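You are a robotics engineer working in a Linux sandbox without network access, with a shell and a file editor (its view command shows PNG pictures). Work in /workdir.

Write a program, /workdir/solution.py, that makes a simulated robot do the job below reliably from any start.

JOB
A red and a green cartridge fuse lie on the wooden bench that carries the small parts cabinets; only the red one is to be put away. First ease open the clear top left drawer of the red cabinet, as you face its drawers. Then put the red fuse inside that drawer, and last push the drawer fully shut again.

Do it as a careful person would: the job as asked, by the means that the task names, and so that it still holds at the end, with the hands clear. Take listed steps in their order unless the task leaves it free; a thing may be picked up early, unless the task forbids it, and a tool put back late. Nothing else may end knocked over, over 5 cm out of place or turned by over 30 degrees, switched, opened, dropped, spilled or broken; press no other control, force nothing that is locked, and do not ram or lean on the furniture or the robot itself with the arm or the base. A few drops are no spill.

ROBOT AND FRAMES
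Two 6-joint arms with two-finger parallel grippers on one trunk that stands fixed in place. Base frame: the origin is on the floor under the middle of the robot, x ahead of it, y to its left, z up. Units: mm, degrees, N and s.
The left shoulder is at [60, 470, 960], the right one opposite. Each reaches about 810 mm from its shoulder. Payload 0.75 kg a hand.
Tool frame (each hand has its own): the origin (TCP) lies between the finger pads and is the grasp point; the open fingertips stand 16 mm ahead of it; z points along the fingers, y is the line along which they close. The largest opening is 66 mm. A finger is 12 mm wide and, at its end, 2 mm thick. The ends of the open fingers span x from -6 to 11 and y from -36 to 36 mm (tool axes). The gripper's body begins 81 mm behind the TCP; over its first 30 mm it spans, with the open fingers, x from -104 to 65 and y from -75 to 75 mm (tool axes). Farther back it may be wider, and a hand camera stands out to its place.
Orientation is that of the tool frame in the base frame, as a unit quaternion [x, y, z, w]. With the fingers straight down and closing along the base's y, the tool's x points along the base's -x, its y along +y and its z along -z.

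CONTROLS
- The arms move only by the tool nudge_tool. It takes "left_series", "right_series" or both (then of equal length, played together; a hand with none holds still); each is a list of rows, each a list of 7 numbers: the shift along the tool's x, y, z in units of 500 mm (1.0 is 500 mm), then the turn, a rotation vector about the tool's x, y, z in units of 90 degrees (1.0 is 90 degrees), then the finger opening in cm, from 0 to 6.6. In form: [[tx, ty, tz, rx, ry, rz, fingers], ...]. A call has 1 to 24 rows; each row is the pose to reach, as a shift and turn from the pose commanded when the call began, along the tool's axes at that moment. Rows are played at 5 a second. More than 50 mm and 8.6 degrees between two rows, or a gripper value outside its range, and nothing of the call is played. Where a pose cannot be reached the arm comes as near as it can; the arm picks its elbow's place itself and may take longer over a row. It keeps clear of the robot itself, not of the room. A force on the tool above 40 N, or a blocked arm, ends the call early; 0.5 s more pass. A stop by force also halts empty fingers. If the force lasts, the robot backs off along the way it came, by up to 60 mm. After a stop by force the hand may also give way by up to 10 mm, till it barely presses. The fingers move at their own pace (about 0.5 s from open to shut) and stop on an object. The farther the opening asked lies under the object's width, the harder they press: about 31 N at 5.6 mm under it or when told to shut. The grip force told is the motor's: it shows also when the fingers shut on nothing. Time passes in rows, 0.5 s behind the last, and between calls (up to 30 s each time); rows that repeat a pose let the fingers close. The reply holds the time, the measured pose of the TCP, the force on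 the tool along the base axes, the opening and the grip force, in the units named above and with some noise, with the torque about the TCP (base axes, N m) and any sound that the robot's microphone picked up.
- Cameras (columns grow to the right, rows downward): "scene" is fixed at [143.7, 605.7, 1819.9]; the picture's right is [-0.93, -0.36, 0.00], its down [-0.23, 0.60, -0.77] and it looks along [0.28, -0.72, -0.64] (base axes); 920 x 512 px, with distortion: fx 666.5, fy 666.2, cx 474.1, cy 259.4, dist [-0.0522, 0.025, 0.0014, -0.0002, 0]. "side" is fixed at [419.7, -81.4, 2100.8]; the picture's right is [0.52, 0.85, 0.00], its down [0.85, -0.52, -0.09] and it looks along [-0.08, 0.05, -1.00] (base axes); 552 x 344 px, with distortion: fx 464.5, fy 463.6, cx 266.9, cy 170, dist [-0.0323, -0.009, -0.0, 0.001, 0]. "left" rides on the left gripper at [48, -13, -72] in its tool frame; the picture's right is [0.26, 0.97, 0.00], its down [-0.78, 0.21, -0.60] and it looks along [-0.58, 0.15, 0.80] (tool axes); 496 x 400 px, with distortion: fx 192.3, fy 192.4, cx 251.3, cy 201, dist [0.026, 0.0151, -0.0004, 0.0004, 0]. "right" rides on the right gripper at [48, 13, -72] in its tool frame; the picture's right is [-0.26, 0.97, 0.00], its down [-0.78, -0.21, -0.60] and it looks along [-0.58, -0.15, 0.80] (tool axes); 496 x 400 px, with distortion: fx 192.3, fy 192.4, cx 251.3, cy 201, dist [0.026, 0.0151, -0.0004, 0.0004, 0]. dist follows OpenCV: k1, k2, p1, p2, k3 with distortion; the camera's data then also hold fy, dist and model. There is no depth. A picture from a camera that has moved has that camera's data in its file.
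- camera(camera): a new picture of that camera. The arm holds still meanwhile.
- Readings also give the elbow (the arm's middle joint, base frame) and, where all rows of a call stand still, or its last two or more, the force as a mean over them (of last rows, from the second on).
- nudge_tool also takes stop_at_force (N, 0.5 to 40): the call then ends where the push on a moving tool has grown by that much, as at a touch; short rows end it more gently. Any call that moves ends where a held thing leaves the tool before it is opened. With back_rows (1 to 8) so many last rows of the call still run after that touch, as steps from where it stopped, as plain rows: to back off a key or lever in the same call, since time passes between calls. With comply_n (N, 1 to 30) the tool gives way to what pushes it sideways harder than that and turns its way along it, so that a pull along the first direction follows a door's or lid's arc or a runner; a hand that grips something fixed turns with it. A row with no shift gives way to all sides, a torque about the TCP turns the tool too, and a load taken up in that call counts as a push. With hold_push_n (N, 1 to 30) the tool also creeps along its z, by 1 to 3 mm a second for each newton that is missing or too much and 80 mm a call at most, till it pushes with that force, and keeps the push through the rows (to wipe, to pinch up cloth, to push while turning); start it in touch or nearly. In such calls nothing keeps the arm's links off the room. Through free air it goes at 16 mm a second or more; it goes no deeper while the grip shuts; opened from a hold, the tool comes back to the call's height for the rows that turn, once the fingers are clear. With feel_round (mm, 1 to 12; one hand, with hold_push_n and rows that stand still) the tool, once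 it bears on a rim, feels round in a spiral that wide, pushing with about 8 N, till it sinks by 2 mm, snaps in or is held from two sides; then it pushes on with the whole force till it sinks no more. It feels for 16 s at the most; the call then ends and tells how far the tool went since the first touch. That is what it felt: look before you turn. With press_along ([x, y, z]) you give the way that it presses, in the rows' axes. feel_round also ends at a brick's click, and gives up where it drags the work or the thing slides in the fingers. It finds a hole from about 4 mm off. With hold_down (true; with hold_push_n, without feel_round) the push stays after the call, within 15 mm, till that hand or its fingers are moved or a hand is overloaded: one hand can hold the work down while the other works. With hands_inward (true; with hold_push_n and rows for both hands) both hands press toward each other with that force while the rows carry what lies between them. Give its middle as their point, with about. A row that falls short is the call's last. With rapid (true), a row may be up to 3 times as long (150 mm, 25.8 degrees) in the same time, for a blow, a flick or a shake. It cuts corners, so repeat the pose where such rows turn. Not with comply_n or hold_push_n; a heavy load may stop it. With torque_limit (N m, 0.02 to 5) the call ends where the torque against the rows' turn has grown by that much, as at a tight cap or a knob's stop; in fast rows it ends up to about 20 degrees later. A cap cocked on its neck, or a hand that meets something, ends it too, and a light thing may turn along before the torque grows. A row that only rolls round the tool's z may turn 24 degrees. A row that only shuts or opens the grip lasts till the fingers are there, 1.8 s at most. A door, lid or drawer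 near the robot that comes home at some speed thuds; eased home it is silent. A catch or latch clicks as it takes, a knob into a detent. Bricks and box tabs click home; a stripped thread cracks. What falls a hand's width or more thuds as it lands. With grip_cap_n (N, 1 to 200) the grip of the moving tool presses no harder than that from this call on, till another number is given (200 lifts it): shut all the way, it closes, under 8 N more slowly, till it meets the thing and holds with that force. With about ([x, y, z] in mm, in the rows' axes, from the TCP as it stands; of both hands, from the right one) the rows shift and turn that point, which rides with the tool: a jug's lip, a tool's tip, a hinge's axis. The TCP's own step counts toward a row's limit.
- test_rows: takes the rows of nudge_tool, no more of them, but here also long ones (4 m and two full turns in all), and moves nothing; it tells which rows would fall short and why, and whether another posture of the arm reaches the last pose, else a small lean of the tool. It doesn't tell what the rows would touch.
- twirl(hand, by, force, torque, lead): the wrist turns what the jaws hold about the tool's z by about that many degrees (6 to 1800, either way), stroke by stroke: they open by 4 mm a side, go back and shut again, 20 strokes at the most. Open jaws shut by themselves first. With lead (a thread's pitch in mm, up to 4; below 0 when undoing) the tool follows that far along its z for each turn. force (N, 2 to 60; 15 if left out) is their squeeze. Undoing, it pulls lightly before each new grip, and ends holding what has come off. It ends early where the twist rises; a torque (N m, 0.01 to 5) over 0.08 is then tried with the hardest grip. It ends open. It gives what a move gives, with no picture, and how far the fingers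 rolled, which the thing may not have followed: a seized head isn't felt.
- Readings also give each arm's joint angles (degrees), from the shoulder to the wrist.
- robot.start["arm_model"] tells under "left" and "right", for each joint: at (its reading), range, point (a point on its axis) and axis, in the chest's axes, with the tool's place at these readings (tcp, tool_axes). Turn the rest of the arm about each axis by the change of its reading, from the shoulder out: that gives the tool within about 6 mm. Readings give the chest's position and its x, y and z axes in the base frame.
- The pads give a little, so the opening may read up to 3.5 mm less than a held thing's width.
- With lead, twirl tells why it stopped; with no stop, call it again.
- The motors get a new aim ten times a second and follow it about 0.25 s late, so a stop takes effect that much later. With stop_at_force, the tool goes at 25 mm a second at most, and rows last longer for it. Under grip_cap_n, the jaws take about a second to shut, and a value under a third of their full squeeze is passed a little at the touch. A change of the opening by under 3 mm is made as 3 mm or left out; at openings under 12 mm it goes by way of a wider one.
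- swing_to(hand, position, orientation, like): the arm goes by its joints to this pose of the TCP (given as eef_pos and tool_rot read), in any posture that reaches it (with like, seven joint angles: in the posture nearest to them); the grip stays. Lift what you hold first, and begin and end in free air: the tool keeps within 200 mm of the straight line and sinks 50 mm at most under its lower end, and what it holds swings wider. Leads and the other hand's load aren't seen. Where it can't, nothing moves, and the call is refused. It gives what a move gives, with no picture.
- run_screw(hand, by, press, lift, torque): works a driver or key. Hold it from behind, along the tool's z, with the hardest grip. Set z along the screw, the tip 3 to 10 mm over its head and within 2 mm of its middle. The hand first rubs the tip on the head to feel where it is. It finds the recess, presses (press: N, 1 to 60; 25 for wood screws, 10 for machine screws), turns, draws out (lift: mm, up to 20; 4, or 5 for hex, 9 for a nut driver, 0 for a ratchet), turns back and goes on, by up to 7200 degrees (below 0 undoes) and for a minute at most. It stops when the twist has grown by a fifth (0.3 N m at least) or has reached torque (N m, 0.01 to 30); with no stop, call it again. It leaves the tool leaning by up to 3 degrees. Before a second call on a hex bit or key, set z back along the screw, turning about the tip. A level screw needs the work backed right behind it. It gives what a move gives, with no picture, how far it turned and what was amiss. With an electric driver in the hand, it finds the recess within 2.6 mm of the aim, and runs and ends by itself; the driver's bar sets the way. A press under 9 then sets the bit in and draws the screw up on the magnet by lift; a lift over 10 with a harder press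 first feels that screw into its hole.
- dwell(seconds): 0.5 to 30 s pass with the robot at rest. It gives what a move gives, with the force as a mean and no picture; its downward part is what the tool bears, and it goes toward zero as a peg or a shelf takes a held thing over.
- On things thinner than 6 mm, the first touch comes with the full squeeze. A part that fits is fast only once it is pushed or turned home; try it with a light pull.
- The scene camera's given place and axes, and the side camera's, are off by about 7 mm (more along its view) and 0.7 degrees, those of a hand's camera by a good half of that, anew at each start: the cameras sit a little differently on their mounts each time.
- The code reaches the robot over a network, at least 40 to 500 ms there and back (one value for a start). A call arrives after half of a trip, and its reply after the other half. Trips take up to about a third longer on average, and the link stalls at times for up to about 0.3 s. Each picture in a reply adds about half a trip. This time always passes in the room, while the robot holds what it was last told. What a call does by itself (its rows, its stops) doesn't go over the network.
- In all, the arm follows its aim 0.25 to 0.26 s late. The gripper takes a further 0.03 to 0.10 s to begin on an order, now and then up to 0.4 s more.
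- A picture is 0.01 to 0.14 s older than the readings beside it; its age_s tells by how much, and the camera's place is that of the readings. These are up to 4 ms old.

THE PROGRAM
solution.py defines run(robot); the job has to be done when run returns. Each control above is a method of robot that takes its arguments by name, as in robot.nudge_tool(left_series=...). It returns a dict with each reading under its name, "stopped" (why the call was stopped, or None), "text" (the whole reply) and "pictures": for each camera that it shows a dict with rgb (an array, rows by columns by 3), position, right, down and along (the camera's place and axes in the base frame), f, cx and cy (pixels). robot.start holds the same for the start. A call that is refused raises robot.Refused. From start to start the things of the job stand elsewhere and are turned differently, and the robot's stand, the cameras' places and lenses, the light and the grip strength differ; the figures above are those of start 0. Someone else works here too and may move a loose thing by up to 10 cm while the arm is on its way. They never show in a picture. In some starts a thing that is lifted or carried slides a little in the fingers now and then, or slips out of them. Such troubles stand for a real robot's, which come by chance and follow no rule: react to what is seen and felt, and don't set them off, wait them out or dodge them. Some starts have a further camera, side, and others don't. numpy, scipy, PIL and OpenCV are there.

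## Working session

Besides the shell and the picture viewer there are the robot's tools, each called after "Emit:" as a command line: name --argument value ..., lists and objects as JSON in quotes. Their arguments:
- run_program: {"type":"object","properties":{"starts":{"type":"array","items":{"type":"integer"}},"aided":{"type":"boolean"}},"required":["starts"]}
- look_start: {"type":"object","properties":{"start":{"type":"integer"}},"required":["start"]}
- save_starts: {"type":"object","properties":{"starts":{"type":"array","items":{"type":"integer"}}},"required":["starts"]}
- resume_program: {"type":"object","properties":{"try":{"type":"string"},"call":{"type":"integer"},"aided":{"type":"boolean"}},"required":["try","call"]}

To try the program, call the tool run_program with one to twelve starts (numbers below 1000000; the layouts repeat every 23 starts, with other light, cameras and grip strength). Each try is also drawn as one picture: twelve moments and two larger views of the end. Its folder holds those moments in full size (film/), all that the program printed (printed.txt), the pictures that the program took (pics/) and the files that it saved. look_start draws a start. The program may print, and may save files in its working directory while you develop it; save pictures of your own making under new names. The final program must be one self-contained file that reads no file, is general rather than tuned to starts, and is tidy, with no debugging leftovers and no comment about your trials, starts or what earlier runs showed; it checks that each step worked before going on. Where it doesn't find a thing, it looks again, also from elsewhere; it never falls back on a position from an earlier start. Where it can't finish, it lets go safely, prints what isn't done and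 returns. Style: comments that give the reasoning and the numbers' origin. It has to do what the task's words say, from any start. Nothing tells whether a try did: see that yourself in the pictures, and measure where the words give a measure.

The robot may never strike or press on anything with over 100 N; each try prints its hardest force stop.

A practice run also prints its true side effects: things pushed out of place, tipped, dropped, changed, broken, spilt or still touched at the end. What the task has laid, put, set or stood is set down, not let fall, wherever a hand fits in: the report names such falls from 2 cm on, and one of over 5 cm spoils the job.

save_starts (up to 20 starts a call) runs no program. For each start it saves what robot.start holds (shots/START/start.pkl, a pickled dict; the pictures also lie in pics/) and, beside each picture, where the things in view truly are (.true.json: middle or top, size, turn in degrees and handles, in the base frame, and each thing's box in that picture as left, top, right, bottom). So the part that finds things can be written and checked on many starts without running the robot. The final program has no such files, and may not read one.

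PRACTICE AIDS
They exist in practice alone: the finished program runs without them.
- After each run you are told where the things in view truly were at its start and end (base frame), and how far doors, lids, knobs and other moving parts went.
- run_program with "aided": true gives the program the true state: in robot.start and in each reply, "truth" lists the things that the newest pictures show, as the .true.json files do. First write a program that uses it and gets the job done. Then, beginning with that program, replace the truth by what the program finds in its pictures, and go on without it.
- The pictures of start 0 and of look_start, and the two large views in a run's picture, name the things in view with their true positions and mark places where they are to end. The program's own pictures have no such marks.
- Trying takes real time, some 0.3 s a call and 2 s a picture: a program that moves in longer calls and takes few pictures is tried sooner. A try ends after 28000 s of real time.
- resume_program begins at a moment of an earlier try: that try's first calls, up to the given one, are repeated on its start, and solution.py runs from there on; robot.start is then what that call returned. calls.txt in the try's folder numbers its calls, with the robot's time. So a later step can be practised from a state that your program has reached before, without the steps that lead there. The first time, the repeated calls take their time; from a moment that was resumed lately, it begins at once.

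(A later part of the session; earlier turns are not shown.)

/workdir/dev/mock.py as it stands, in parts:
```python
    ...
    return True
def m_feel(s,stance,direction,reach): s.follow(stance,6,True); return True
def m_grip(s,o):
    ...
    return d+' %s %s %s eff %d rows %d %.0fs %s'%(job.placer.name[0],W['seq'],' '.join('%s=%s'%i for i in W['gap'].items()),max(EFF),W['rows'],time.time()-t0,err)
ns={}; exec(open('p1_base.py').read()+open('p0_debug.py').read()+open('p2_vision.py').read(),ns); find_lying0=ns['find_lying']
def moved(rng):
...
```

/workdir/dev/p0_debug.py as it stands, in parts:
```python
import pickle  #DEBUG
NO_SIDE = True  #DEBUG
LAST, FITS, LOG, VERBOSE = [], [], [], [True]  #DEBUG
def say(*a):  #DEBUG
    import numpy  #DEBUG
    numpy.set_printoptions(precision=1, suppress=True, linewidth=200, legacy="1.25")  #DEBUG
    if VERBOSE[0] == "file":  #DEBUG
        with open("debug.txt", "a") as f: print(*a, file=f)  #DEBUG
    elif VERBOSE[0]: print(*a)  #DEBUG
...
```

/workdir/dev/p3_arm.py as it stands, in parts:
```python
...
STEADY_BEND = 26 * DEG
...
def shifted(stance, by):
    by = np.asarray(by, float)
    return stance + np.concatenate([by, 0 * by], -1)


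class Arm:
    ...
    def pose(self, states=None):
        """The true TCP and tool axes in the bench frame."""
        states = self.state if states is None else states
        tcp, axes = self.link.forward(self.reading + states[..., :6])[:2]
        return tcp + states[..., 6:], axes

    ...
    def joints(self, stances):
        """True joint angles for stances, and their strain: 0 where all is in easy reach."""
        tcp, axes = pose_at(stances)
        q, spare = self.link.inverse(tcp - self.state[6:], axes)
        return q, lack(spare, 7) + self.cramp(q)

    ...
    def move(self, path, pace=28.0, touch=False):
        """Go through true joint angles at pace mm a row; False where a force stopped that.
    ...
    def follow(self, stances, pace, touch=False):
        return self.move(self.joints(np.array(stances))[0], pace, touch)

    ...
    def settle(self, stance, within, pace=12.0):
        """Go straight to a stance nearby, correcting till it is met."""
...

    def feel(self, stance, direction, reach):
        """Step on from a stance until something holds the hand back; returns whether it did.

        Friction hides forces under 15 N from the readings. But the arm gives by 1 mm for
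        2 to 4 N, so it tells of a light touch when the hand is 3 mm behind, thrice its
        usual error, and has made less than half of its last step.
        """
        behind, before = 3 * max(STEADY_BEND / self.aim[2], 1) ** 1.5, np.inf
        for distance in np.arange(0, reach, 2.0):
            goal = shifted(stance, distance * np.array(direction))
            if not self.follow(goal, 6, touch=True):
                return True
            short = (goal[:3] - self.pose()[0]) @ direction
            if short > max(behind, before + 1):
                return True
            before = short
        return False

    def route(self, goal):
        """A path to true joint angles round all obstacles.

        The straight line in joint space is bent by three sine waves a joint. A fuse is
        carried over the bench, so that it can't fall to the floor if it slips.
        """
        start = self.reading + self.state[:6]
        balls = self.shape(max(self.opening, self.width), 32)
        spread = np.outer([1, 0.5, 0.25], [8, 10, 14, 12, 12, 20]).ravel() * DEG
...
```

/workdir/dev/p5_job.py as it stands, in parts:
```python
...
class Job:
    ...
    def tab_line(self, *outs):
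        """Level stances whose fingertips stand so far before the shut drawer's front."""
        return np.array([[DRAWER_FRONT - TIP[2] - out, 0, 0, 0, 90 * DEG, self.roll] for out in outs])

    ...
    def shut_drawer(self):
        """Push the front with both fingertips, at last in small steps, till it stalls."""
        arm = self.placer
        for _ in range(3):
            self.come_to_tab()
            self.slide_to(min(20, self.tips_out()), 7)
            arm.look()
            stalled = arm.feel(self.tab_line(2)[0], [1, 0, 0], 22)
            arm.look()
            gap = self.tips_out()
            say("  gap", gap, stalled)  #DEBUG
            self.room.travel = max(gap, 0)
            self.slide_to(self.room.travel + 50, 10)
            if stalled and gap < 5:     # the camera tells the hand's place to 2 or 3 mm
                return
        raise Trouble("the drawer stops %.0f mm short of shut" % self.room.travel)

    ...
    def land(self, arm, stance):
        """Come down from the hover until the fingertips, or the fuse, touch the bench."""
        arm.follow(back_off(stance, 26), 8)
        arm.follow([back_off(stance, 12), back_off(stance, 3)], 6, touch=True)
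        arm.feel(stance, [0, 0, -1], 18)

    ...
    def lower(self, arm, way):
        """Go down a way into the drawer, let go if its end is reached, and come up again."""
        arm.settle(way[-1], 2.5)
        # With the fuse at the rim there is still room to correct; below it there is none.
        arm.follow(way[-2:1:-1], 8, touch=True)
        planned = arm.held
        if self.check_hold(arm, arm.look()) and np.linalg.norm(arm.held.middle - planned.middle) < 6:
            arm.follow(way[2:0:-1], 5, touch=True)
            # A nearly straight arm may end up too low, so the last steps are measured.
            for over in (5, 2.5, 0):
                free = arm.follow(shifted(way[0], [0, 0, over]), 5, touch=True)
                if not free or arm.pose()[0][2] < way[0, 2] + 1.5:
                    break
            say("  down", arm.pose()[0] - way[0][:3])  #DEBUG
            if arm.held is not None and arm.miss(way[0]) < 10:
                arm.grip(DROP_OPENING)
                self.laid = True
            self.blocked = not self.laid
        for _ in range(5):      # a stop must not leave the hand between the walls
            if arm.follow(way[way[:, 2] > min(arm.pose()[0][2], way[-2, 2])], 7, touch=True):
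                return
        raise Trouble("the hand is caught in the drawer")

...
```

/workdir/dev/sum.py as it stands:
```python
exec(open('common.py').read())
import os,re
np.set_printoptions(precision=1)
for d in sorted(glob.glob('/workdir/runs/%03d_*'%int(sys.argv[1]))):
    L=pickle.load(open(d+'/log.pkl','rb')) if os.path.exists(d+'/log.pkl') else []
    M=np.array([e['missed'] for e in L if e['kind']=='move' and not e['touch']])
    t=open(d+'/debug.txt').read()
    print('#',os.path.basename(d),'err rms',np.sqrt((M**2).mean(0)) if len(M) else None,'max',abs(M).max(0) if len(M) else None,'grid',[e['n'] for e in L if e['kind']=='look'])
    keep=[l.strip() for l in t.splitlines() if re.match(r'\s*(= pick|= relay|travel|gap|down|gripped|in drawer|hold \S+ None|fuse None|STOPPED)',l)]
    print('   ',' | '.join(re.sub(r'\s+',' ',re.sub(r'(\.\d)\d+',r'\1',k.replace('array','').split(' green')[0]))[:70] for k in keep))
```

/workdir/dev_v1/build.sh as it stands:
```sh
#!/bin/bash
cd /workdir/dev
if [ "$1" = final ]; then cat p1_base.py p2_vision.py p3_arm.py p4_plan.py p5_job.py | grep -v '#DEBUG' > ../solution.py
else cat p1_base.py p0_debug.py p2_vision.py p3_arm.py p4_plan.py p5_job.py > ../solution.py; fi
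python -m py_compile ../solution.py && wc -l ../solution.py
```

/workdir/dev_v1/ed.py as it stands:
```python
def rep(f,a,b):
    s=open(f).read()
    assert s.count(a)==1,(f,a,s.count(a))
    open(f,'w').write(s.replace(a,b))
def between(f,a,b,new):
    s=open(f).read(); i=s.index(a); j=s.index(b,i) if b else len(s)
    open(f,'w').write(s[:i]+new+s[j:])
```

```bash
cd /workdir/dev; cat > e13.py <<'E'
from ed import *
between('p5_job.py','            # A nearly straight arm may','            say("  down"','''            arm.sink(way[0])
''')
rep('p5_job.py','''        arm.settle(way[-1], 2.5)
''','''        arm.follow(way[-1], 12)
''')
between('p3_arm.py','    def feel(self','    def route','''    def sink(self, stance):
        """Come down the last millimetres to a stance's height, by the shoulder alone.

        A nearly straight arm's height is erratic when shoulder and elbow work against
        each other, while the shoulder alone moves it surely.
        """
        goal = self.joints(stance)[0]
        per_mm = np.eye(6)[1] / np.linalg.norm(stance[:2] - self.state[6:8])
        for over in (6, 3, 0, -3):
            free = self.move(goal - over * per_mm, 5, touch=True)
            if not free or self.pose()[0][2] < stance[2] + 2:
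                return

    def feel(self, stance, direction, reach, stride):
        """Step on from a stance until something holds the hand back; returns whether it did.

        Friction hides forces under 15 N from the readings. But the arm gives by 1 mm for
        2 to 4 N, so it tells of a light touch when the hand makes less than half a stride
        and is behind by a whole one, on top of its usual error of 1 mm.
        """
        behind, before = (stride + 1) * max(STEADY_BEND / self.aim[2], 1) ** 1.5, np.inf
        for distance in np.arange(0, reach, stride):
            goal = shifted(stance, distance * np.array(direction))
            if not self.follow(goal, 6, touch=True):
                return True
            short = (goal[:3] - self.pose()[0]) @ direction
            if short > max(behind, before + stride / 2):
                return True
            before = short
        return False

''')
rep('p5_job.py',"arm.feel(self.tab_line(2)[0], [1, 0, 0], 22)","arm.feel(self.tab_line(3.5)[0], [1, 0, 0], 20, 1.2)")
rep('p5_job.py',"arm.feel(stance, [0, 0, -1], 18)","arm.feel(stance, [0, 0, -1], 18, 2.0)")
rep('mock.py',"def m_feel(s,stance,direction,reach)","def m_feel(s,stance,direction,reach,stride)")
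rep('p0_debug.py','NO_SIDE = True','NO_SIDE = False')
E
python e13.py; python mock.py 7 10 | cut -c1-150; ./build.sh
```

```text
7 7 O[540  -5] red[-146  133] 64 green[-38 283] r r(44) D14(16) travel=21 arms=302 local=14 x=-151 lower=0 eff 1 rows 366 2s 
8 8 O[490  -5] red[-146  356] 29 green[-102  406] r l(123)>r(58) D8(20) travel=17 arms=365 local=12 x=-205 lower=3 eff 1 rows 559 3s 
9 9 O[540  -5] red[-125   -1] -22 green[-105  151] r r(40) D14(16) travel=18 arms=388 local=14 x=-148 lower=1 eff 1 rows 273 2s 
1515 ../solution.py
```

Emit:
run_program --starts '[237,239,242,246,251]'

```text
start 237: the program ran to its end; ended at 188 s after 91 calls; force stops 2, the hardest at 40 N; side effects: none; picture: runs/015_start237/film.png
truly, at the start (base frame, mm): top left connector cabinet drawer middle [613.0, -5.0, 1108.0], slid to 0.0 (shut 0.0, open 125.0); cartridge fuse middle [394.0, 128.0, 870.0], turned 64.0 degrees; top left terminal cabinet drawer middle [613.0, 445.0, 1108.0], slid to 0.0 (shut 0.0, open 125.0); second left terminal cabinet drawer middle [613.0, 445.0, 1035.0], slid to 0.0 (shut 0.0, open 125.0); wire nut middle [595.0, 366.0, 1030.0], turned 5.0 degrees; top second terminal cabinet drawer middle [613.0, 348.0, 1108.0], slid to 0.0 (shut 0.0, open 125.0); second second terminal cabinet drawer middle [613.0, 348.0, 1035.0], slid to 0.0 (shut 0.0, open 125.0); top right connector cabinet drawer middle [613.0, -296.0, 1108.0], slid to 0.0 (shut 0.0, open 125.0); third left terminal cabinet drawer middle [613.0, 445.0, 962.0], slid to 0.0 (shut 0.0, open 125.0); second right connector cabinet drawer middle [613.0, -296.0, 1035.0], slid to 0.0 (shut 0.0, open 125.0); top third terminal cabinet drawer middle [613.0, 251.0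, 1108.0], slid to 0.0 (shut 0.0, open 125.0); wire nut middle [612.0, 366.0, 957.0], turned 4.0 degrees; third second terminal cabinet drawer middle [613.0, 348.0, 962.0], slid to 0.0 (shut 0.0, open 125.0); wire nut middle [607.0, 234.0, 1103.0], turned -3.0 degrees; second third terminal cabinet drawer middle [613.0, 251.0, 1035.0], slid to 0.0 (shut 0.0, open 125.0); cartridge fuse middle [499.0, 270.0, 870.0], turned -180.0 degrees
truly, at the end (base frame, mm): top left connector cabinet drawer middle [613.0, -5.0, 1108.0], slid to -0.0 (shut 0.0, open 125.0); cartridge fuse middle [606.0, -11.0, 1101.0], turned -14.0 degrees; top left terminal cabinet drawer middle [613.0, 445.0, 1108.0], slid to 0.0 (shut 0.0, open 125.0); second left terminal cabinet drawer middle [613.0, 445.0, 1035.0], slid to 0.0 (shut 0.0, open 125.0); top second terminal cabinet drawer middle [613.0, 348.0, 1108.0], slid to 0.0 (shut 0.0, open 125.0); second second terminal cabinet drawer middle [613.0, 348.0, 1035.0], slid to 0.0 (shut 0.0, open 125.0); top right connector cabinet drawer middle [613.0, -296.0, 1108.0], slid to 0.0 (shut 0.0, open 125.0); third left terminal cabinet drawer middle [613.0, 445.0, 962.0], slid to 0.0 (shut 0.0, open 125.0); second right connector cabinet drawer middle [613.0, -296.0, 1035.0], slid to 0.0 (shut 0.0, open 125.0); top third terminal cabinet drawer middle [613.0, 251.0, 1108.0], slid to 0.0 (shut 0.0, open 125.0); third second terminal cabinet drawer middle [613.0, 348.0, 962.0], slid to 0.0 (shut 0.0, open 125.0); second third terminal cabinet drawer middle [613.0, 251.0, 1035.0], slid to 0.0 (shut 0.0, open 125.0); cartridge fuse middle [499.0, 270.0, 870.0], turned -180.0 degrees; third right connector cabinet drawer middle [613.0, -296.0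, 962.0], slid to 0.0 (shut 0.0, open 125.0); bottom left terminal cabinet drawer middle [613.0, 445.0, 889.0], slid to 0.0 (shut 0.0, open 125.0); top third connector cabinet drawer middle [613.0, -199.0, 1108.0], slid to 0.0 (shut 0.0, open 125.0)
truly, parts that move: top left connector cabinet drawer slides from 0 (shut) to 125 (open) mm: 0 at the start, 0 to 124.8 on the way, -0 at the end; top left terminal cabinet drawer slides from 0 (shut) to 125 (open) mm: 0 at the start, 0 to 0 on the way, 0 at the end; second left terminal cabinet drawer slides from 0 (shut) to 125 (open) mm: 0 at the start, 0 to 0 on the way, 0 at the end; top second terminal cabinet drawer slides from 0 (shut) to 125 (open) mm: 0 at the start, 0 to 0 on the way, 0 at the end; second second terminal cabinet drawer slides from 0 (shut) to 125 (open) mm: 0 at the start, 0 to 0 on the way, 0 at the end; top right connector cabinet drawer slides from 0 (shut) to 125 (open) mm: 0 at the start, 0 to 0 on the way, 0 at the end; third left terminal cabinet drawer slides from 0 (shut) to 125 (open) mm: 0 at the start, 0 to 0 on the way, 0 at the end; second right connector cabinet drawer slides from 0 (shut) to 125 (open) mm: 0 at the start, 0 to 0 on the way, 0 at the end
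  LOST at [-154.  118. -196.]
  STOPPED stopped in row 8 (left hand): the held thing left the tool; the commanded pose is now the measured one [-154.  118. -196.]
  STOPPED stopped in row 6 (left hand): the force on the tool passed its limit at 40 N (the readings are from after the stop); the commanded pose is now the measured one [-63.  -6.   4.]
  STOPPED stopped in row 6 (left hand): the force on the tool passed its limit at 40 N (the readings are from after the stop); the commanded pose is now the measured one [-61.  -7.  19.]

start 239: the program ran to its end; ended at 596 s after 239 calls; force stops 0; side effects: none; picture: runs/015_start239/film.png
truly, at the start (base frame, mm): top left connector cabinet drawer middle [613.0, -5.0, 1108.0], slid to 0.0 (shut 0.0, open 125.0); cartridge fuse middle [415.0, -6.0, 870.0], turned -22.0 degrees; top left terminal cabinet drawer middle [613.0, 445.0, 1108.0], slid to 0.0 (shut 0.0, open 125.0); second left terminal cabinet drawer middle [613.0, 445.0, 1035.0], slid to 0.0 (shut 0.0, open 125.0); top second terminal cabinet drawer middle [613.0, 348.0, 1108.0], slid to 0.0 (shut 0.0, open 125.0); wire nut middle [595.0, 366.0, 1030.0], turned 5.0 degrees; wire nut middle [601.0, -313.0, 1103.0], turned 2.0 degrees; second second terminal cabinet drawer middle [613.0, 348.0, 1035.0], slid to 0.0 (shut 0.0, open 125.0); wire nut middle [597.0, -313.0, 1030.0], turned -4.0 degrees; top right connector cabinet drawer middle [613.0, -296.0, 1108.0], slid to 0.0 (shut 0.0, open 125.0); wire nut middle [612.0, 331.0, 1030.0], turned -2.0 degrees; third left terminal cabinet drawer middle [613.0, 445.0, 962.0], slid to 0.0 (shut 0.0, open 125.0); second right connector cabinet drawer middle [613.0, -296.0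, 1035.0], slid to 0.0 (shut 0.0, open 125.0); top third terminal cabinet drawer middle [613.0, 251.0, 1108.0], slid to 0.0 (shut 0.0, open 125.0); wire nut middle [601.0, 331.0, 957.0], turned 1.0 degrees; third second terminal cabinet drawer middle [613.0, 348.0, 962.0], slid to 0.0 (shut 0.0, open 125.0)
truly, at the end (base frame, mm): top left connector cabinet drawer middle [493.0, -5.0, 1108.0], slid to 119.6 (shut 0.0, open 125.0); cartridge fuse middle [511.0, 35.0, 898.0], turned -52.0 degrees; top left connector cabinet drawer inside top [495.0, -5.0, 1091.0], turned -90.0 degrees; top left terminal cabinet drawer middle [613.0, 445.0, 1108.0], slid to 0.0 (shut 0.0, open 125.0); second left terminal cabinet drawer middle [613.0, 445.0, 1035.0], slid to 0.0 (shut 0.0, open 125.0); top second terminal cabinet drawer middle [613.0, 348.0, 1108.0], slid to 0.0 (shut 0.0, open 125.0); second second terminal cabinet drawer middle [613.0, 348.0, 1035.0], slid to 0.0 (shut 0.0, open 125.0); top right connector cabinet drawer middle [613.0, -296.0, 1108.0], slid to 0.0 (shut 0.0, open 125.0); third left terminal cabinet drawer middle [613.0, 445.0, 962.0], slid to 0.0 (shut 0.0, open 125.0); second right connector cabinet drawer middle [613.0, -296.0, 1035.0], slid to 0.0 (shut 0.0, open 125.0); top third terminal cabinet drawer middle [613.0, 251.0, 1108.0], slid to 0.0 (shut 0.0, open 125.0); third second terminal cabinet drawer middle [613.0, 348.0, 962.0], slid to 0.0 (shut 0.0, open 125.0); second third terminal cabinet drawer middle [613.0, 251.0, 1035.0], slid to 0.0 (shut 0.0, open 125.0); third right connector cabinet drawer middle [613.0, -296.0, 962.0], slid to 0.0 (shut 0.0, open 125.0); bottom left terminal cabinet drawer middle [613.0, 445.0, 889.0],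 slid to 0.0 (shut 0.0, open 125.0); top third connector cabinet drawer middle [613.0, -199.0, 1108.0], slid to 0.0 (shut 0.0, open 125.0)
truly, parts that move: top left connector cabinet drawer slides from 0 (shut) to 125 (open) mm: 0 at the start, 0 to 119.6 on the way, 119.6 at the end; top left terminal cabinet drawer slides from 0 (shut) to 125 (open) mm: 0 at the start, 0 to 0 on the way, 0 at the end; second left terminal cabinet drawer slides from 0 (shut) to 125 (open) mm: 0 at the start, 0 to 0 on the way, 0 at the end; top second terminal cabinet drawer slides from 0 (shut) to 125 (open) mm: 0 at the start, 0 to 0 on the way, 0 at the end; second second terminal cabinet drawer slides from 0 (shut) to 125 (open) mm: 0 at the start, 0 to 0 on the way, 0 at the end; top right connector cabinet drawer slides from 0 (shut) to 125 (open) mm: 0 at the start, 0 to 0 on the way, 0 at the end; third left terminal cabinet drawer slides from 0 (shut) to 125 (open) mm: 0 at the start, 0 to 0 on the way, 0 at the end; second right connector cabinet drawer slides from 0 (shut) to 125 (open) mm: 0 at the start, 0 to 0 on the way, 0 at the end
  LOST at [-145.  125.  -38.]
  STOPPED stopped in row 9 (left hand): the held thing left the tool; the commanded pose is now the measured one [-145.  125.  -38.]
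  LOST at [-113.  114.  -37.]
  STOPPED stopped in row 22 (left hand): the held thing left the tool; the commanded pose is now the measured one [-113.  114.  -37.]
Stopped: the red fuse lies where no hand can take it. Not done: put the red fuse into it, shut it.

start 242: the program ran to its end; ended at 154 s after 66 calls; force stops 0; side effects: none; picture: runs/015_start242/film.png
truly, at the start (base frame, mm): top left connector cabinet drawer middle [563.0, -5.0, 1108.0], slid to 0.0 (shut 0.0, open 125.0); cartridge fuse middle [414.0, 36.0, 870.0], turned 11.0 degrees; top left terminal cabinet drawer middle [563.0, 445.0, 1108.0], slid to 0.0 (shut 0.0, open 125.0); second left terminal cabinet drawer middle [563.0, 445.0, 1035.0], slid to 0.0 (shut 0.0, open 125.0); top second terminal cabinet drawer middle [563.0, 348.0, 1108.0], slid to 0.0 (shut 0.0, open 125.0); wire nut middle [545.0, 366.0, 1030.0], turned 5.0 degrees; second second terminal cabinet drawer middle [563.0, 348.0, 1035.0], slid to 0.0 (shut 0.0, open 125.0); top right connector cabinet drawer middle [563.0, -296.0, 1108.0], slid to 0.0 (shut 0.0, open 125.0); wire nut middle [562.0, 331.0, 1030.0], turned -2.0 degrees; third left terminal cabinet drawer middle [563.0, 445.0, 962.0], slid to 0.0 (shut 0.0, open 125.0); second right connector cabinet drawer middle [563.0, -296.0, 1035.0], slid to 0.0 (shut 0.0, open 125.0); top third terminal cabinet drawer middle [563.0, 251.0, 1108.0], slid to 0.0 (shut 0.0, open 125.0); third second terminal cabinet drawer middle [563.0, 348.0, 962.0], slid to 0.0 (shut 0.0, open 125.0); wire nut middle [551.0, 331.0, 957.0], turned 1.0 degrees; wire nut middle [557.0, 234.0, 1103.0], turned -3.0 degrees; second third terminal cabinet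 drawer middle [563.0, 251.0, 1035.0], slid to 0.0 (shut 0.0, open 125.0)
truly, at the end (base frame, mm): top left connector cabinet drawer middle [563.0, -5.0, 1108.0], slid to -0.0 (shut 0.0, open 125.0); cartridge fuse middle [561.0, -10.0, 1101.0], turned -12.0 degrees; top left connector cabinet drawer inside top [565.0, -5.0, 1091.0], turned -90.0 degrees; top left terminal cabinet drawer middle [563.0, 445.0, 1108.0], slid to 0.0 (shut 0.0, open 125.0); second left terminal cabinet drawer middle [563.0, 445.0, 1035.0], slid to 0.0 (shut 0.0, open 125.0); top second terminal cabinet drawer middle [563.0, 348.0, 1108.0], slid to 0.0 (shut 0.0, open 125.0); second second terminal cabinet drawer middle [563.0, 348.0, 1035.0], slid to 0.0 (shut 0.0, open 125.0); top right connector cabinet drawer middle [563.0, -296.0, 1108.0], slid to 0.0 (shut 0.0, open 125.0); third left terminal cabinet drawer middle [563.0, 445.0, 962.0], slid to 0.0 (shut 0.0, open 125.0); second right connector cabinet drawer middle [563.0, -296.0, 1035.0], slid to 0.0 (shut 0.0, open 125.0); top third terminal cabinet drawer middle [563.0, 251.0, 1108.0], slid to 0.0 (shut 0.0, open 125.0); third second terminal cabinet drawer middle [563.0, 348.0, 962.0], slid to 0.0 (shut 0.0, open 125.0); second third terminal cabinet drawer middle [563.0, 251.0, 1035.0], slid to 0.0 (shut 0.0, open 125.0); third right connector cabinet drawer middle [563.0, -296.0, 962.0], slid to 0.0 (shut 0.0, open 125.0); bottom left terminal cabinet drawer middle [563.0, 445.0, 889.0], slid to 0.0 (shut 0.0, open 125.0); top third connector cabinet drawer middle [563.0, -199.0, 1108.0], slid to 0.0 (shut 0.0, open 125.0)
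truly, parts that move: top left connector cabinet drawer slides from 0 (shut) to 125 (open) mm: 0 at the start, 0 to 121.3 on the way, -0 at the end; top left terminal cabinet drawer slides from 0 (shut) to 125 (open) mm: 0 at the start, 0 to 0 on the way, 0 at the end; second left terminal cabinet drawer slides from 0 (shut) to 125 (open) mm: 0 at the start, 0 to 0 on the way, 0 at the end; top second terminal cabinet drawer slides from 0 (shut) to 125 (open) mm: 0 at the start, 0 to 0 on the way, 0 at the end; second second terminal cabinet drawer slides from 0 (shut) to 125 (open) mm: 0 at the start, 0 to 0 on the way, 0 at the end; top right connector cabinet drawer slides from 0 (shut) to 125 (open) mm: 0 at the start, 0 to 0 on the way, 0 at the end; third left terminal cabinet drawer slides from 0 (shut) to 125 (open) mm: 0 at the start, 0 to 0 on the way, 0 at the end; second right connector cabinet drawer slides from 0 (shut) to 125 (open) mm: 0 at the start, 0 to 0 on the way, 0 at the end

start 246: the program ran to its end; ended at 184 s after 67 calls; force stops 0; side effects: none; picture: runs/015_start246/film.png
truly, at the start (base frame, mm): top left connector cabinet drawer middle [613.0, -105.0, 1108.0], slid to 0.0 (shut 0.0, open 125.0); cartridge fuse middle [440.0, -76.0, 870.0], turned 41.0 degrees; wire nut middle [601.0, -413.0, 1103.0], turned 2.0 degrees; wire nut middle [603.0, -378.0, 1103.0], turned 3.0 degrees; top right connector cabinet drawer middle [613.0, -396.0, 1108.0], slid to 0.0 (shut 0.0, open 125.0); wire nut middle [597.0, -413.0, 1030.0], turned -4.0 degrees; top left terminal cabinet drawer middle [613.0, 345.0, 1108.0], slid to 0.0 (shut 0.0, open 125.0); second right connector cabinet drawer middle [613.0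, -396.0, 1035.0], slid to 0.0 (shut 0.0, open 125.0); wire nut middle [610.0, -379.0, 1030.0], turned -5.0 degrees; second left terminal cabinet drawer middle [613.0, 345.0, 1035.0], slid to 0.0 (shut 0.0, open 125.0); top third connector cabinet drawer middle [613.0, -299.0, 1108.0], slid to 0.0 (shut 0.0, open 125.0); third right connector cabinet drawer middle [613.0, -396.0, 962.0], slid to 0.0 (shut 0.0, open 125.0); second third connector cabinet drawer middle [613.0, -299.0, 1035.0], slid to 0.0 (shut 0.0, open 125.0); top second terminal cabinet drawer middle [613.0, 249.0, 1108.0], slid to 0.0 (shut 0.0, open 125.0); third left terminal cabinet drawer middle [613.0, 345.0, 962.0], slid to 0.0 (shut 0.0, open 125.0); second second terminal cabinet drawer middle [613.0, 249.0, 1035.0], slid to 0.0 (shut 0.0, open 125.0)
truly, at the end (base frame, mm): top left connector cabinet drawer middle [613.0, -105.0, 1108.0], slid to -0.0 (shut 0.0, open 125.0); cartridge fuse middle [611.0, -100.0, 1101.0], turned 4.0 degrees; top right connector cabinet drawer middle [613.0, -396.0, 1108.0], slid to 0.0 (shut 0.0, open 125.0); top left terminal cabinet drawer middle [613.0, 345.0, 1108.0], slid to 0.0 (shut 0.0, open 125.0); second right connector cabinet drawer middle [613.0, -396.0, 1035.0], slid to 0.0 (shut 0.0, open 125.0); second left terminal cabinet drawer middle [613.0, 345.0, 1035.0], slid to 0.0 (shut 0.0, open 125.0); top third connector cabinet drawer middle [613.0, -299.0, 1108.0], slid to 0.0 (shut 0.0, open 125.0); third right connector cabinet drawer middle [613.0, -396.0, 962.0], slid to 0.0 (shut 0.0, open 125.0); second third connector cabinet drawer middle [613.0, -299.0, 1035.0], slid to 0.0 (shut 0.0, open 125.0); top second terminal cabinet drawer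 middle [613.0, 249.0, 1108.0], slid to 0.0 (shut 0.0, open 125.0); third left terminal cabinet drawer middle [613.0, 345.0, 962.0], slid to 0.0 (shut 0.0, open 125.0); second second terminal cabinet drawer middle [613.0, 249.0, 1035.0], slid to 0.0 (shut 0.0, open 125.0); third third connector cabinet drawer middle [613.0, -299.0, 962.0], slid to 0.0 (shut 0.0, open 125.0); top second connector cabinet drawer middle [613.0, -202.0, 1108.0], slid to 0.0 (shut 0.0, open 125.0); bottom right connector cabinet drawer middle [613.0, -396.0, 889.0], slid to 0.0 (shut 0.0, open 125.0); second second connector cabinet drawer middle [613.0, -202.0, 1035.0], slid to 0.0 (shut 0.0, open 125.0)
truly, parts that move: top left connector cabinet drawer slides from 0 (shut) to 125 (open) mm: 0 at the start, 0 to 122.9 on the way, -0 at the end; top right connector cabinet drawer slides from 0 (shut) to 125 (open) mm: 0 at the start, 0 to 0 on the way, 0 at the end; top left terminal cabinet drawer slides from 0 (shut) to 125 (open) mm: 0 at the start, 0 to 0 on the way, 0 at the end; second right connector cabinet drawer slides from 0 (shut) to 125 (open) mm: 0 at the start, 0 to 0 on the way, 0 at the end; second left terminal cabinet drawer slides from 0 (shut) to 125 (open) mm: 0 at the start, 0 to 0 on the way, 0 at the end; top third connector cabinet drawer slides from 0 (shut) to 125 (open) mm: 0 at the start, 0 to 0 on the way, 0 at the end; third right connector cabinet drawer slides from 0 (shut) to 125 (open) mm: 0 at the start, 0 to 0 on the way, 0 at the end; second third connector cabinet drawer slides from 0 (shut) to 125 (open) mm: 0 at the start, 0 to 0 on the way, 0 at the end

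start 251: the program ran to its end; ended at 182 s after 72 calls; force stops 0; side effects: none; picture: runs/015_start251/film.png
truly, at the start (base frame, mm): top left connector cabinet drawer middle [613.0, -55.0, 1108.0], slid to 0.0 (shut 0.0, open 125.0); cartridge fuse middle [404.0, -160.0, 870.0], turned -130.0 degrees; wire nut middle [601.0, -363.0, 1103.0], turned 2.0 degrees; top left terminal cabinet drawer middle [613.0, 395.0, 1108.0], slid to 0.0 (shut 0.0, open 125.0); wire nut middle [603.0, -328.0, 1103.0], turned 3.0 degrees; top right connector cabinet drawer middle [613.0, -346.0, 1108.0], slid to 0.0 (shut 0.0, open 125.0); wire nut middle [597.0, -363.0, 1030.0], turned -4.0 degrees; second left terminal cabinet drawer middle [613.0, 395.0, 1035.0], slid to 0.0 (shut 0.0, open 125.0); second right connector cabinet drawer middle [613.0, -346.0, 1035.0], slid to 0.0 (shut 0.0, open 125.0); top second terminal cabinet drawer middle [613.0, 298.0, 1108.0], slid to 0.0 (shut 0.0, open 125.0); third left terminal cabinet drawer middle [613.0, 395.0, 962.0], slid to 0.0 (shut 0.0, open 125.0); second second terminal cabinet drawer middle [613.0, 298.0, 1035.0], slid to 0.0 (shut 0.0, open 125.0); top third connector cabinet drawer middle [613.0, -249.0, 1108.0], slid to 0.0 (shut 0.0, open 125.0); third right connector cabinet drawer middle [613.0, -346.0, 962.0], slid to 0.0 (shut 0.0, open 125.0); second third connector cabinet drawer middle [613.0, -249.0, 1035.0], slid to 0.0 (shut 0.0, open 125.0); third second terminal cabinet drawer middle [613.0, 298.0, 962.0], slid to 0.0 (shut 0.0, open 125.0)
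truly, at the end (base frame, mm): top left connector cabinet drawer middle [613.0, -55.0, 1108.0], slid to -0.0 (shut 0.0, open 125.0); cartridge fuse middle [604.0, -53.0, 1101.0], turned 180.0 degrees; wire nut middle [601.0, -363.0, 1103.0], turned 2.0 degrees; top left terminal cabinet drawer middle [613.0, 395.0, 1108.0], slid to 0.0 (shut 0.0, open 125.0); wire nut middle [603.0, -328.0, 1103.0], turned 3.0 degrees; top right connector cabinet drawer middle [613.0, -346.0, 1108.0], slid to 0.0 (shut 0.0, open 125.0); second left terminal cabinet drawer middle [613.0, 395.0, 1035.0], slid to 0.0 (shut 0.0, open 125.0); second right connector cabinet drawer middle [613.0, -346.0, 1035.0], slid to 0.0 (shut 0.0, open 125.0); top second terminal cabinet drawer middle [613.0, 298.0, 1108.0], slid to 0.0 (shut 0.0, open 125.0); third left terminal cabinet drawer middle [613.0, 395.0, 962.0], slid to 0.0 (shut 0.0, open 125.0); second second terminal cabinet drawer middle [613.0, 298.0, 1035.0], slid to 0.0 (shut 0.0, open 125.0); top third connector cabinet drawer middle [613.0, -249.0, 1108.0], slid to 0.0 (shut 0.0, open 125.0); third right connector cabinet drawer middle [613.0, -346.0, 962.0], slid to 0.0 (shut 0.0, open 125.0); second third connector cabinet drawer middle [613.0, -249.0, 1035.0], slid to 0.0 (shut 0.0, open 125.0); third second terminal cabinet drawer middle [613.0, 298.0, 962.0], slid to 0.0 (shut 0.0, open 125.0); top third terminal cabinet drawer middle [613.0, 201.0, 1108.0], slid to 0.0 (shut 0.0, open 125.0)
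truly, parts that move: top left connector cabinet drawer slides from 0 (shut) to 125 (open) mm: 0 at the start, 0 to 120.6 on the way, -0 at the end; top left terminal cabinet drawer slides from 0 (shut) to 125 (open) mm: 0 at the start, 0 to 0 on the way, 0 at the end; top right connector cabinet drawer slides from 0 (shut) to 125 (open) mm: 0 at the start, 0 to 0 on the way, 0 at the end; second left terminal cabinet drawer slides from 0 (shut) to 125 (open) mm: 0 at the start, 0 to 0 on the way, 0 at the end; second right connector cabinet drawer slides from 0 (shut) to 125 (open) mm: 0 at the start, 0 to 0 on the way, 0 at the end; top second terminal cabinet drawer slides from 0 (shut) to 125 (open) mm: 0 at the start, 0 to 0 on the way, 0 at the end; third left terminal cabinet drawer slides from 0 (shut) to 125 (open) mm: 0 at the start, 0 to 0 on the way, 0 at the end; second second terminal cabinet drawer slides from 0 (shut) to 125 (open) mm: 0 at the start, 0 to 0 on the way, 0 at the end
```

```bash
cd /workdir/dev; python sum.py 15 | grep -v 239 | cut -c1-420 | grep -v "^ *$" | head -12 | grep -v "relay"; echo; grep -E "= |hold|drawer plan|STOP|gripped|down|  fuse|look.*jump" ../runs/015_start239/debug.txt | sed 's/array//g; s/ jump.*//; s/ green.*//; s/  */ /g' | grep -v "^ look" | cut -c1-125
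```

```text
# 015_start237 err rms [0.6 0.8 2.1] max [1.3 1.6 4.4] grid [227, 231, 80, 68, 61, 0, 0, 78, 0, 0, 65, 68, 62, 134, 108, 48, 44]
    travel 2.2 121.8 2.6 | = pick left True [-138. 135.4 -249.8] [63.8 38. 0. ] | gripped 16.5 [-1.1 -1.8 1.4] | STOPPED stopped in row 8 (left hand): the held thing left the tool; th | fuse None [(0.5, 0.4, True)] | fuse None [(0.8, 0.1, True)] | = pick left True [-168.2 147.3 -250. ] [88.8 38.4 -2.9] | gripped 16.5 [ 0.4 -0.9 -3.5] | STOPPED stopped in row 6 (left hand): the force on the tool passed its | down [-1.
    travel 2.8 120.1 2.8 | fuse None [(0.6, 0.0, True)] | = pick left True [-113.1 11.2 -250.9] [337.8 38. 0. ] | fuse None [(0.9, 0.7, True)] | fuse None [(0.9, 0.7, True)] | = pick left True [-134.2 83.7 -250.4] [12.6 37.9 0.2] | gripped 16.6 [ 0.7 -1. 1.7] | STOPPED stopped in row 9 (left hand): the held thing left the tool; th | in drawer None [(0.9, 0.6, True)] | in drawer None [(0.9, 0.6, True)] | in drawer Non
# 015_start242 err rms [0.5 0.4 2.2] max [0.9 1.1 4.1] grid [197, 193, 69, 56, 117, 0, 35, 68, 51, 42, 123, 108, 41, 32]
    travel 3.5 119.9 2.6 | fuse None [(0.8, 0.0, True)] | = pick left True [ -69.1 61.5 -249.5] [10.4 38. 0. ] | gripped 16.5 [-0.1 -0.9 -0.3] | down [-1.3 0.3 0.1] | in drawer (([-51.6, -8. , -23.3]), -12) [(0.8, 0.4, True)] | gap 0.1 True
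# 015_start246 err rms [0.7 0.8 2.6] max [1.8 2.5 5.2] grid [191, 138, 111, 48, 0, 0, 43, 0, 32, 142, 127, 86, 87]
    travel 1.1 122.6 2.6 | fuse None [(0.9, 0.2, True)] | = pick right True [-102.6 34.8 -248.9] [39.7 38.3 -0.5] | gripped 16.6 [ 1.8 -0.1 2.6] | down [-0. -0. 0.4] | in drawer (([-49.4, 3. , -23.3]), 4) [(0.8, 0.5, True)] | gap 0.1 True
# 015_start251 err rms [0.7 1.3 2.5] max [1.3 2.2 5.8] grid [197, 139, 105, 0, 0, 0, 36, 45, 31, 154, 135, 81, 85]
    travel 2.6 120.7 2.6 | = pick right True [-135.7 -103.3 -249.6] [48.7 36.6 2.5] | gripped 16.5 [0.9 1.3 1.1] | down [-0.2 0.3 -2.5] | in drawer (([-56.9, -0.4, -26.4]), 1) [(0.7, 0.7, True)] | gap -0.9 True

 fuse (([-127.5, -0.9, -254.3]), 158) [(0.97, 0.95, True)]
 drawer plan right [-52.8 4.9 -3.2] [ 7.6 49.6 1.5] cost 221 gap 0.0 strain 1.3 fall 14.6
 drawer plan left [-51.7 -7.1 -3.5] [-7.8 49.3 -3.7] cost 200 gap 0.9 strain 1.1 fall 14.3
== open_drawer
== stow_fuse
 fuse None [(0.67, 0.07, True)]
 fuse (([-116.1, 12.4, -254.7]), 158) [(0.89, 0.7, True)]
= pick left True [-113.1 11.2 -250.9] [337.8 38. 0. ]
 fuse (([-125.6, -2.9, -256.3]), 158) [(0.95, 0.74, True)]
 fuse None [(0.95, 0.74, True)]
 fuse None [(0.99, 0.79, True)]
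 fuse (([-137.2, 83.1, -254.3]), 13) [(0.93, 0.74, True)]
= pick left True [-134.2 83.7 -250.4] [12.6 37.9 0.2]
 fuse (([-144.4, 68.7, -253.8]), 11) [(0.93, 0.32, True)]
 fuse (([-144.1, 70.7, -258.3]), 12) [(0.95, 0.73, True)]
 gripped 16.6 [ 0.7 -1. 1.7]
 hold 16.6 (([-6.6, -0.2, 3. ]), ([45.9, 1.3, 33.7])) [(0.92, 0.67, True)]
 drawer plan left [-59.3 -4.9 0.8] [-7.5 50.1 -7. ] cost 396 gap -1.6 strain 1.9 fall 15.8
 STOPPED stopped in row 9 (left hand): the held thing left the tool; the comman [-144.6 124.8 -38. ] [-2.5 5.1 -3.2] [-63.6 -
 fuse None [(0.53, 0.47, True)]
 fuse (([ -43.7, 105.7, -255. ]), 90) [(0.96, 0.85, True)]
= pick left False [ -51.2 99. -246.6] [ 73.8 27.1 -32.6]
 fuse (([ -54.6, 94.9, -254.1]), 87) [(1.0, 1.0, True)]
 fuse (([ -54.4, 95.2, -254.3]), 88) [(1.0, 1.0, True)]
 fuse (([ -54.2, 95.7, -254.6]), 88) [(1.0, 0.94, True)]
 fuse (([ -54.4, 96. , -254.8]), 88) [(1.0, 1.0, True)]
 fuse (([ -54.1, 95.9, -254.4]), 88) [(1.0, 0.95, True)]
 gripped 15.9 [ 0.1 -0.8 6.2]
 hold 15.9 (([ 6.5, 0.1, 16.7]), ([57. , -2. , 1.1])) [(0.79, 1.0, True)]
= relay to [-116. 69.7 -237.3] [105. 6.8 -32. ]
 hold 15.9 (([ 5.1, 0.3, 19.7]), ([56.9, -1.4, 2.3])) [(0.94, 0.97, True)]
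 fuse (([-107.7, 51.5, -257. ]), 109) [(1.0, 0.95, True)]
= pick left True [-106.6 48.6 -253.2] [288.7 38.5 -0.2]
 fuse (([-107.7, 46.3, -259.2]), 107) [(1.0, 0.61, True)]
 fuse (([-112.7, 50.4, -256.8]), 108) [(1.0, 0.96, True)]
 gripped 16.6 [ 2.5 -1.2 4.5]
 hold 16.6 (([-8.9, 0.3, 1.7]), ([45.3, -0.4, 34.6])) [(0.9, 0.97, True)]
 drawer plan left [-48.4 -5.5 1. ] [-7.7 53.6 -3.9] cost 292 gap -0.6 strain 1.7 fall 14.9
 STOPPED stopped in row 22 (left hand): the held thing left the tool; the comma [-112.5 114.3 -37.1] [-6.6 5.2 -5.3] [-40.6 -
 fuse None [(0.98, 0.79, True)]
 fuse None [(1.0, 0.9, True)]
 fuse None [(0.93, 0.96, True)]
 fuse None [(0.47, 0.22, True)]
 fuse None [(0.7, 0.14, True)]
 fuse None [(1.0, 0.86, True)]
 fuse None [(0.98, 0.99, True)]
 fuse (([ -16.7, 47.4, -252. ]), 23) [(0.66, 0.37, True)]
= pick left False [ -37.7 40.2 -247.5] [ 7.7 42.5 8. ]
 fuse (([ -7.7, 43. , -259.6]), 6) [(0.84, 0.98, True)]
 fuse None [(0.35, 0.54, True)]
 fuse None [(0.98, 0.51, True)]
 fuse None [(1.0, 0.88, True)]
 fuse None [(0.84, 0.14, True)]
 fuse None [(0.45, 0.22, True)]
 fuse None [(0.7, 0.07, True)]
 fuse None [(1.0, 0.89, True)]
 fuse None [(0.99, 0.99, True)]
 fuse (([ -20.1, 45.8, -250.4]), 29) [(0.76, 0.35, True)]
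= pick left False [ -37.9 38.8 -246.8] [ 7.6 42.5 2.6]
 fuse (([ -12.1, 41.8, -253.1]), 5) [(0.97, 0.79, True)]
 fuse None [(0.33, 0.5, True)]
 fuse None [(0.99, 0.84, True)]
 fuse None [(1.0, 0.89, True)]
 fuse (([ -13.7, 37.9, -250.2]), 4) [(0.87, 0.26, True)]
= pick right False [ -37.5 35.9 -245.8] [ 2.5 42. 7.3]
 fuse (([ -12.7, 43.5, -253.1]), 25) [(0.67, 0.45, True)]
 fuse None [(0.32, 0.84, True)]
 fuse None [(0.99, 0.85, True)]
 fuse None [(0.99, 0.85, True)]
 fuse (([ -13.6, 37.7, -246.9]), 7) [(0.81, 0.19, True)]
= pick right False [ -37.8 34.6 -242. ] [ 1.5 43.1 11.7]
 fuse (([ -15.9, 52.2, -257.1]), 43) [(0.77, 0.98, True)]
 fuse None [(0.35, 0.09, True)]
 fuse None [(0.98, 0.85, True)]
 fuse None [(0.98, 0.85, True)]
 fuse (([ -17.1, 38.2, -246.5]), 4) [(0.84, 0.17, True)]
= pick right False [ -38.4 36.4 -241.8] [ 0.5 43.3 11.5]
 fuse (([ -9.3, 44. , -259.5]), 18) [(0.87, 1.0, True)]
 fuse None [(0.18, 0.0, True)]
 fuse None [(0.98, 0.84, True)]
 fuse None [(0.98, 0.84, True)]
 fuse (([ -8.6, 38.3, -252.9]), 6) [(0.83, 0.17, True)]
= pick left False [ -35.1 34.4 -247.5] [ 4.9 41.8 13.5]
 fuse (([ -11.2, 41.1, -256.6]), 11) [(0.96, 0.94, True)]
 fuse None [(0.33, 0.01, True)]
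 fuse None [(0.98, 0.83, True)]
 fuse (([ -11. , 42.7, -253.3]), 122) [(0.61, 0.49, True)]
```

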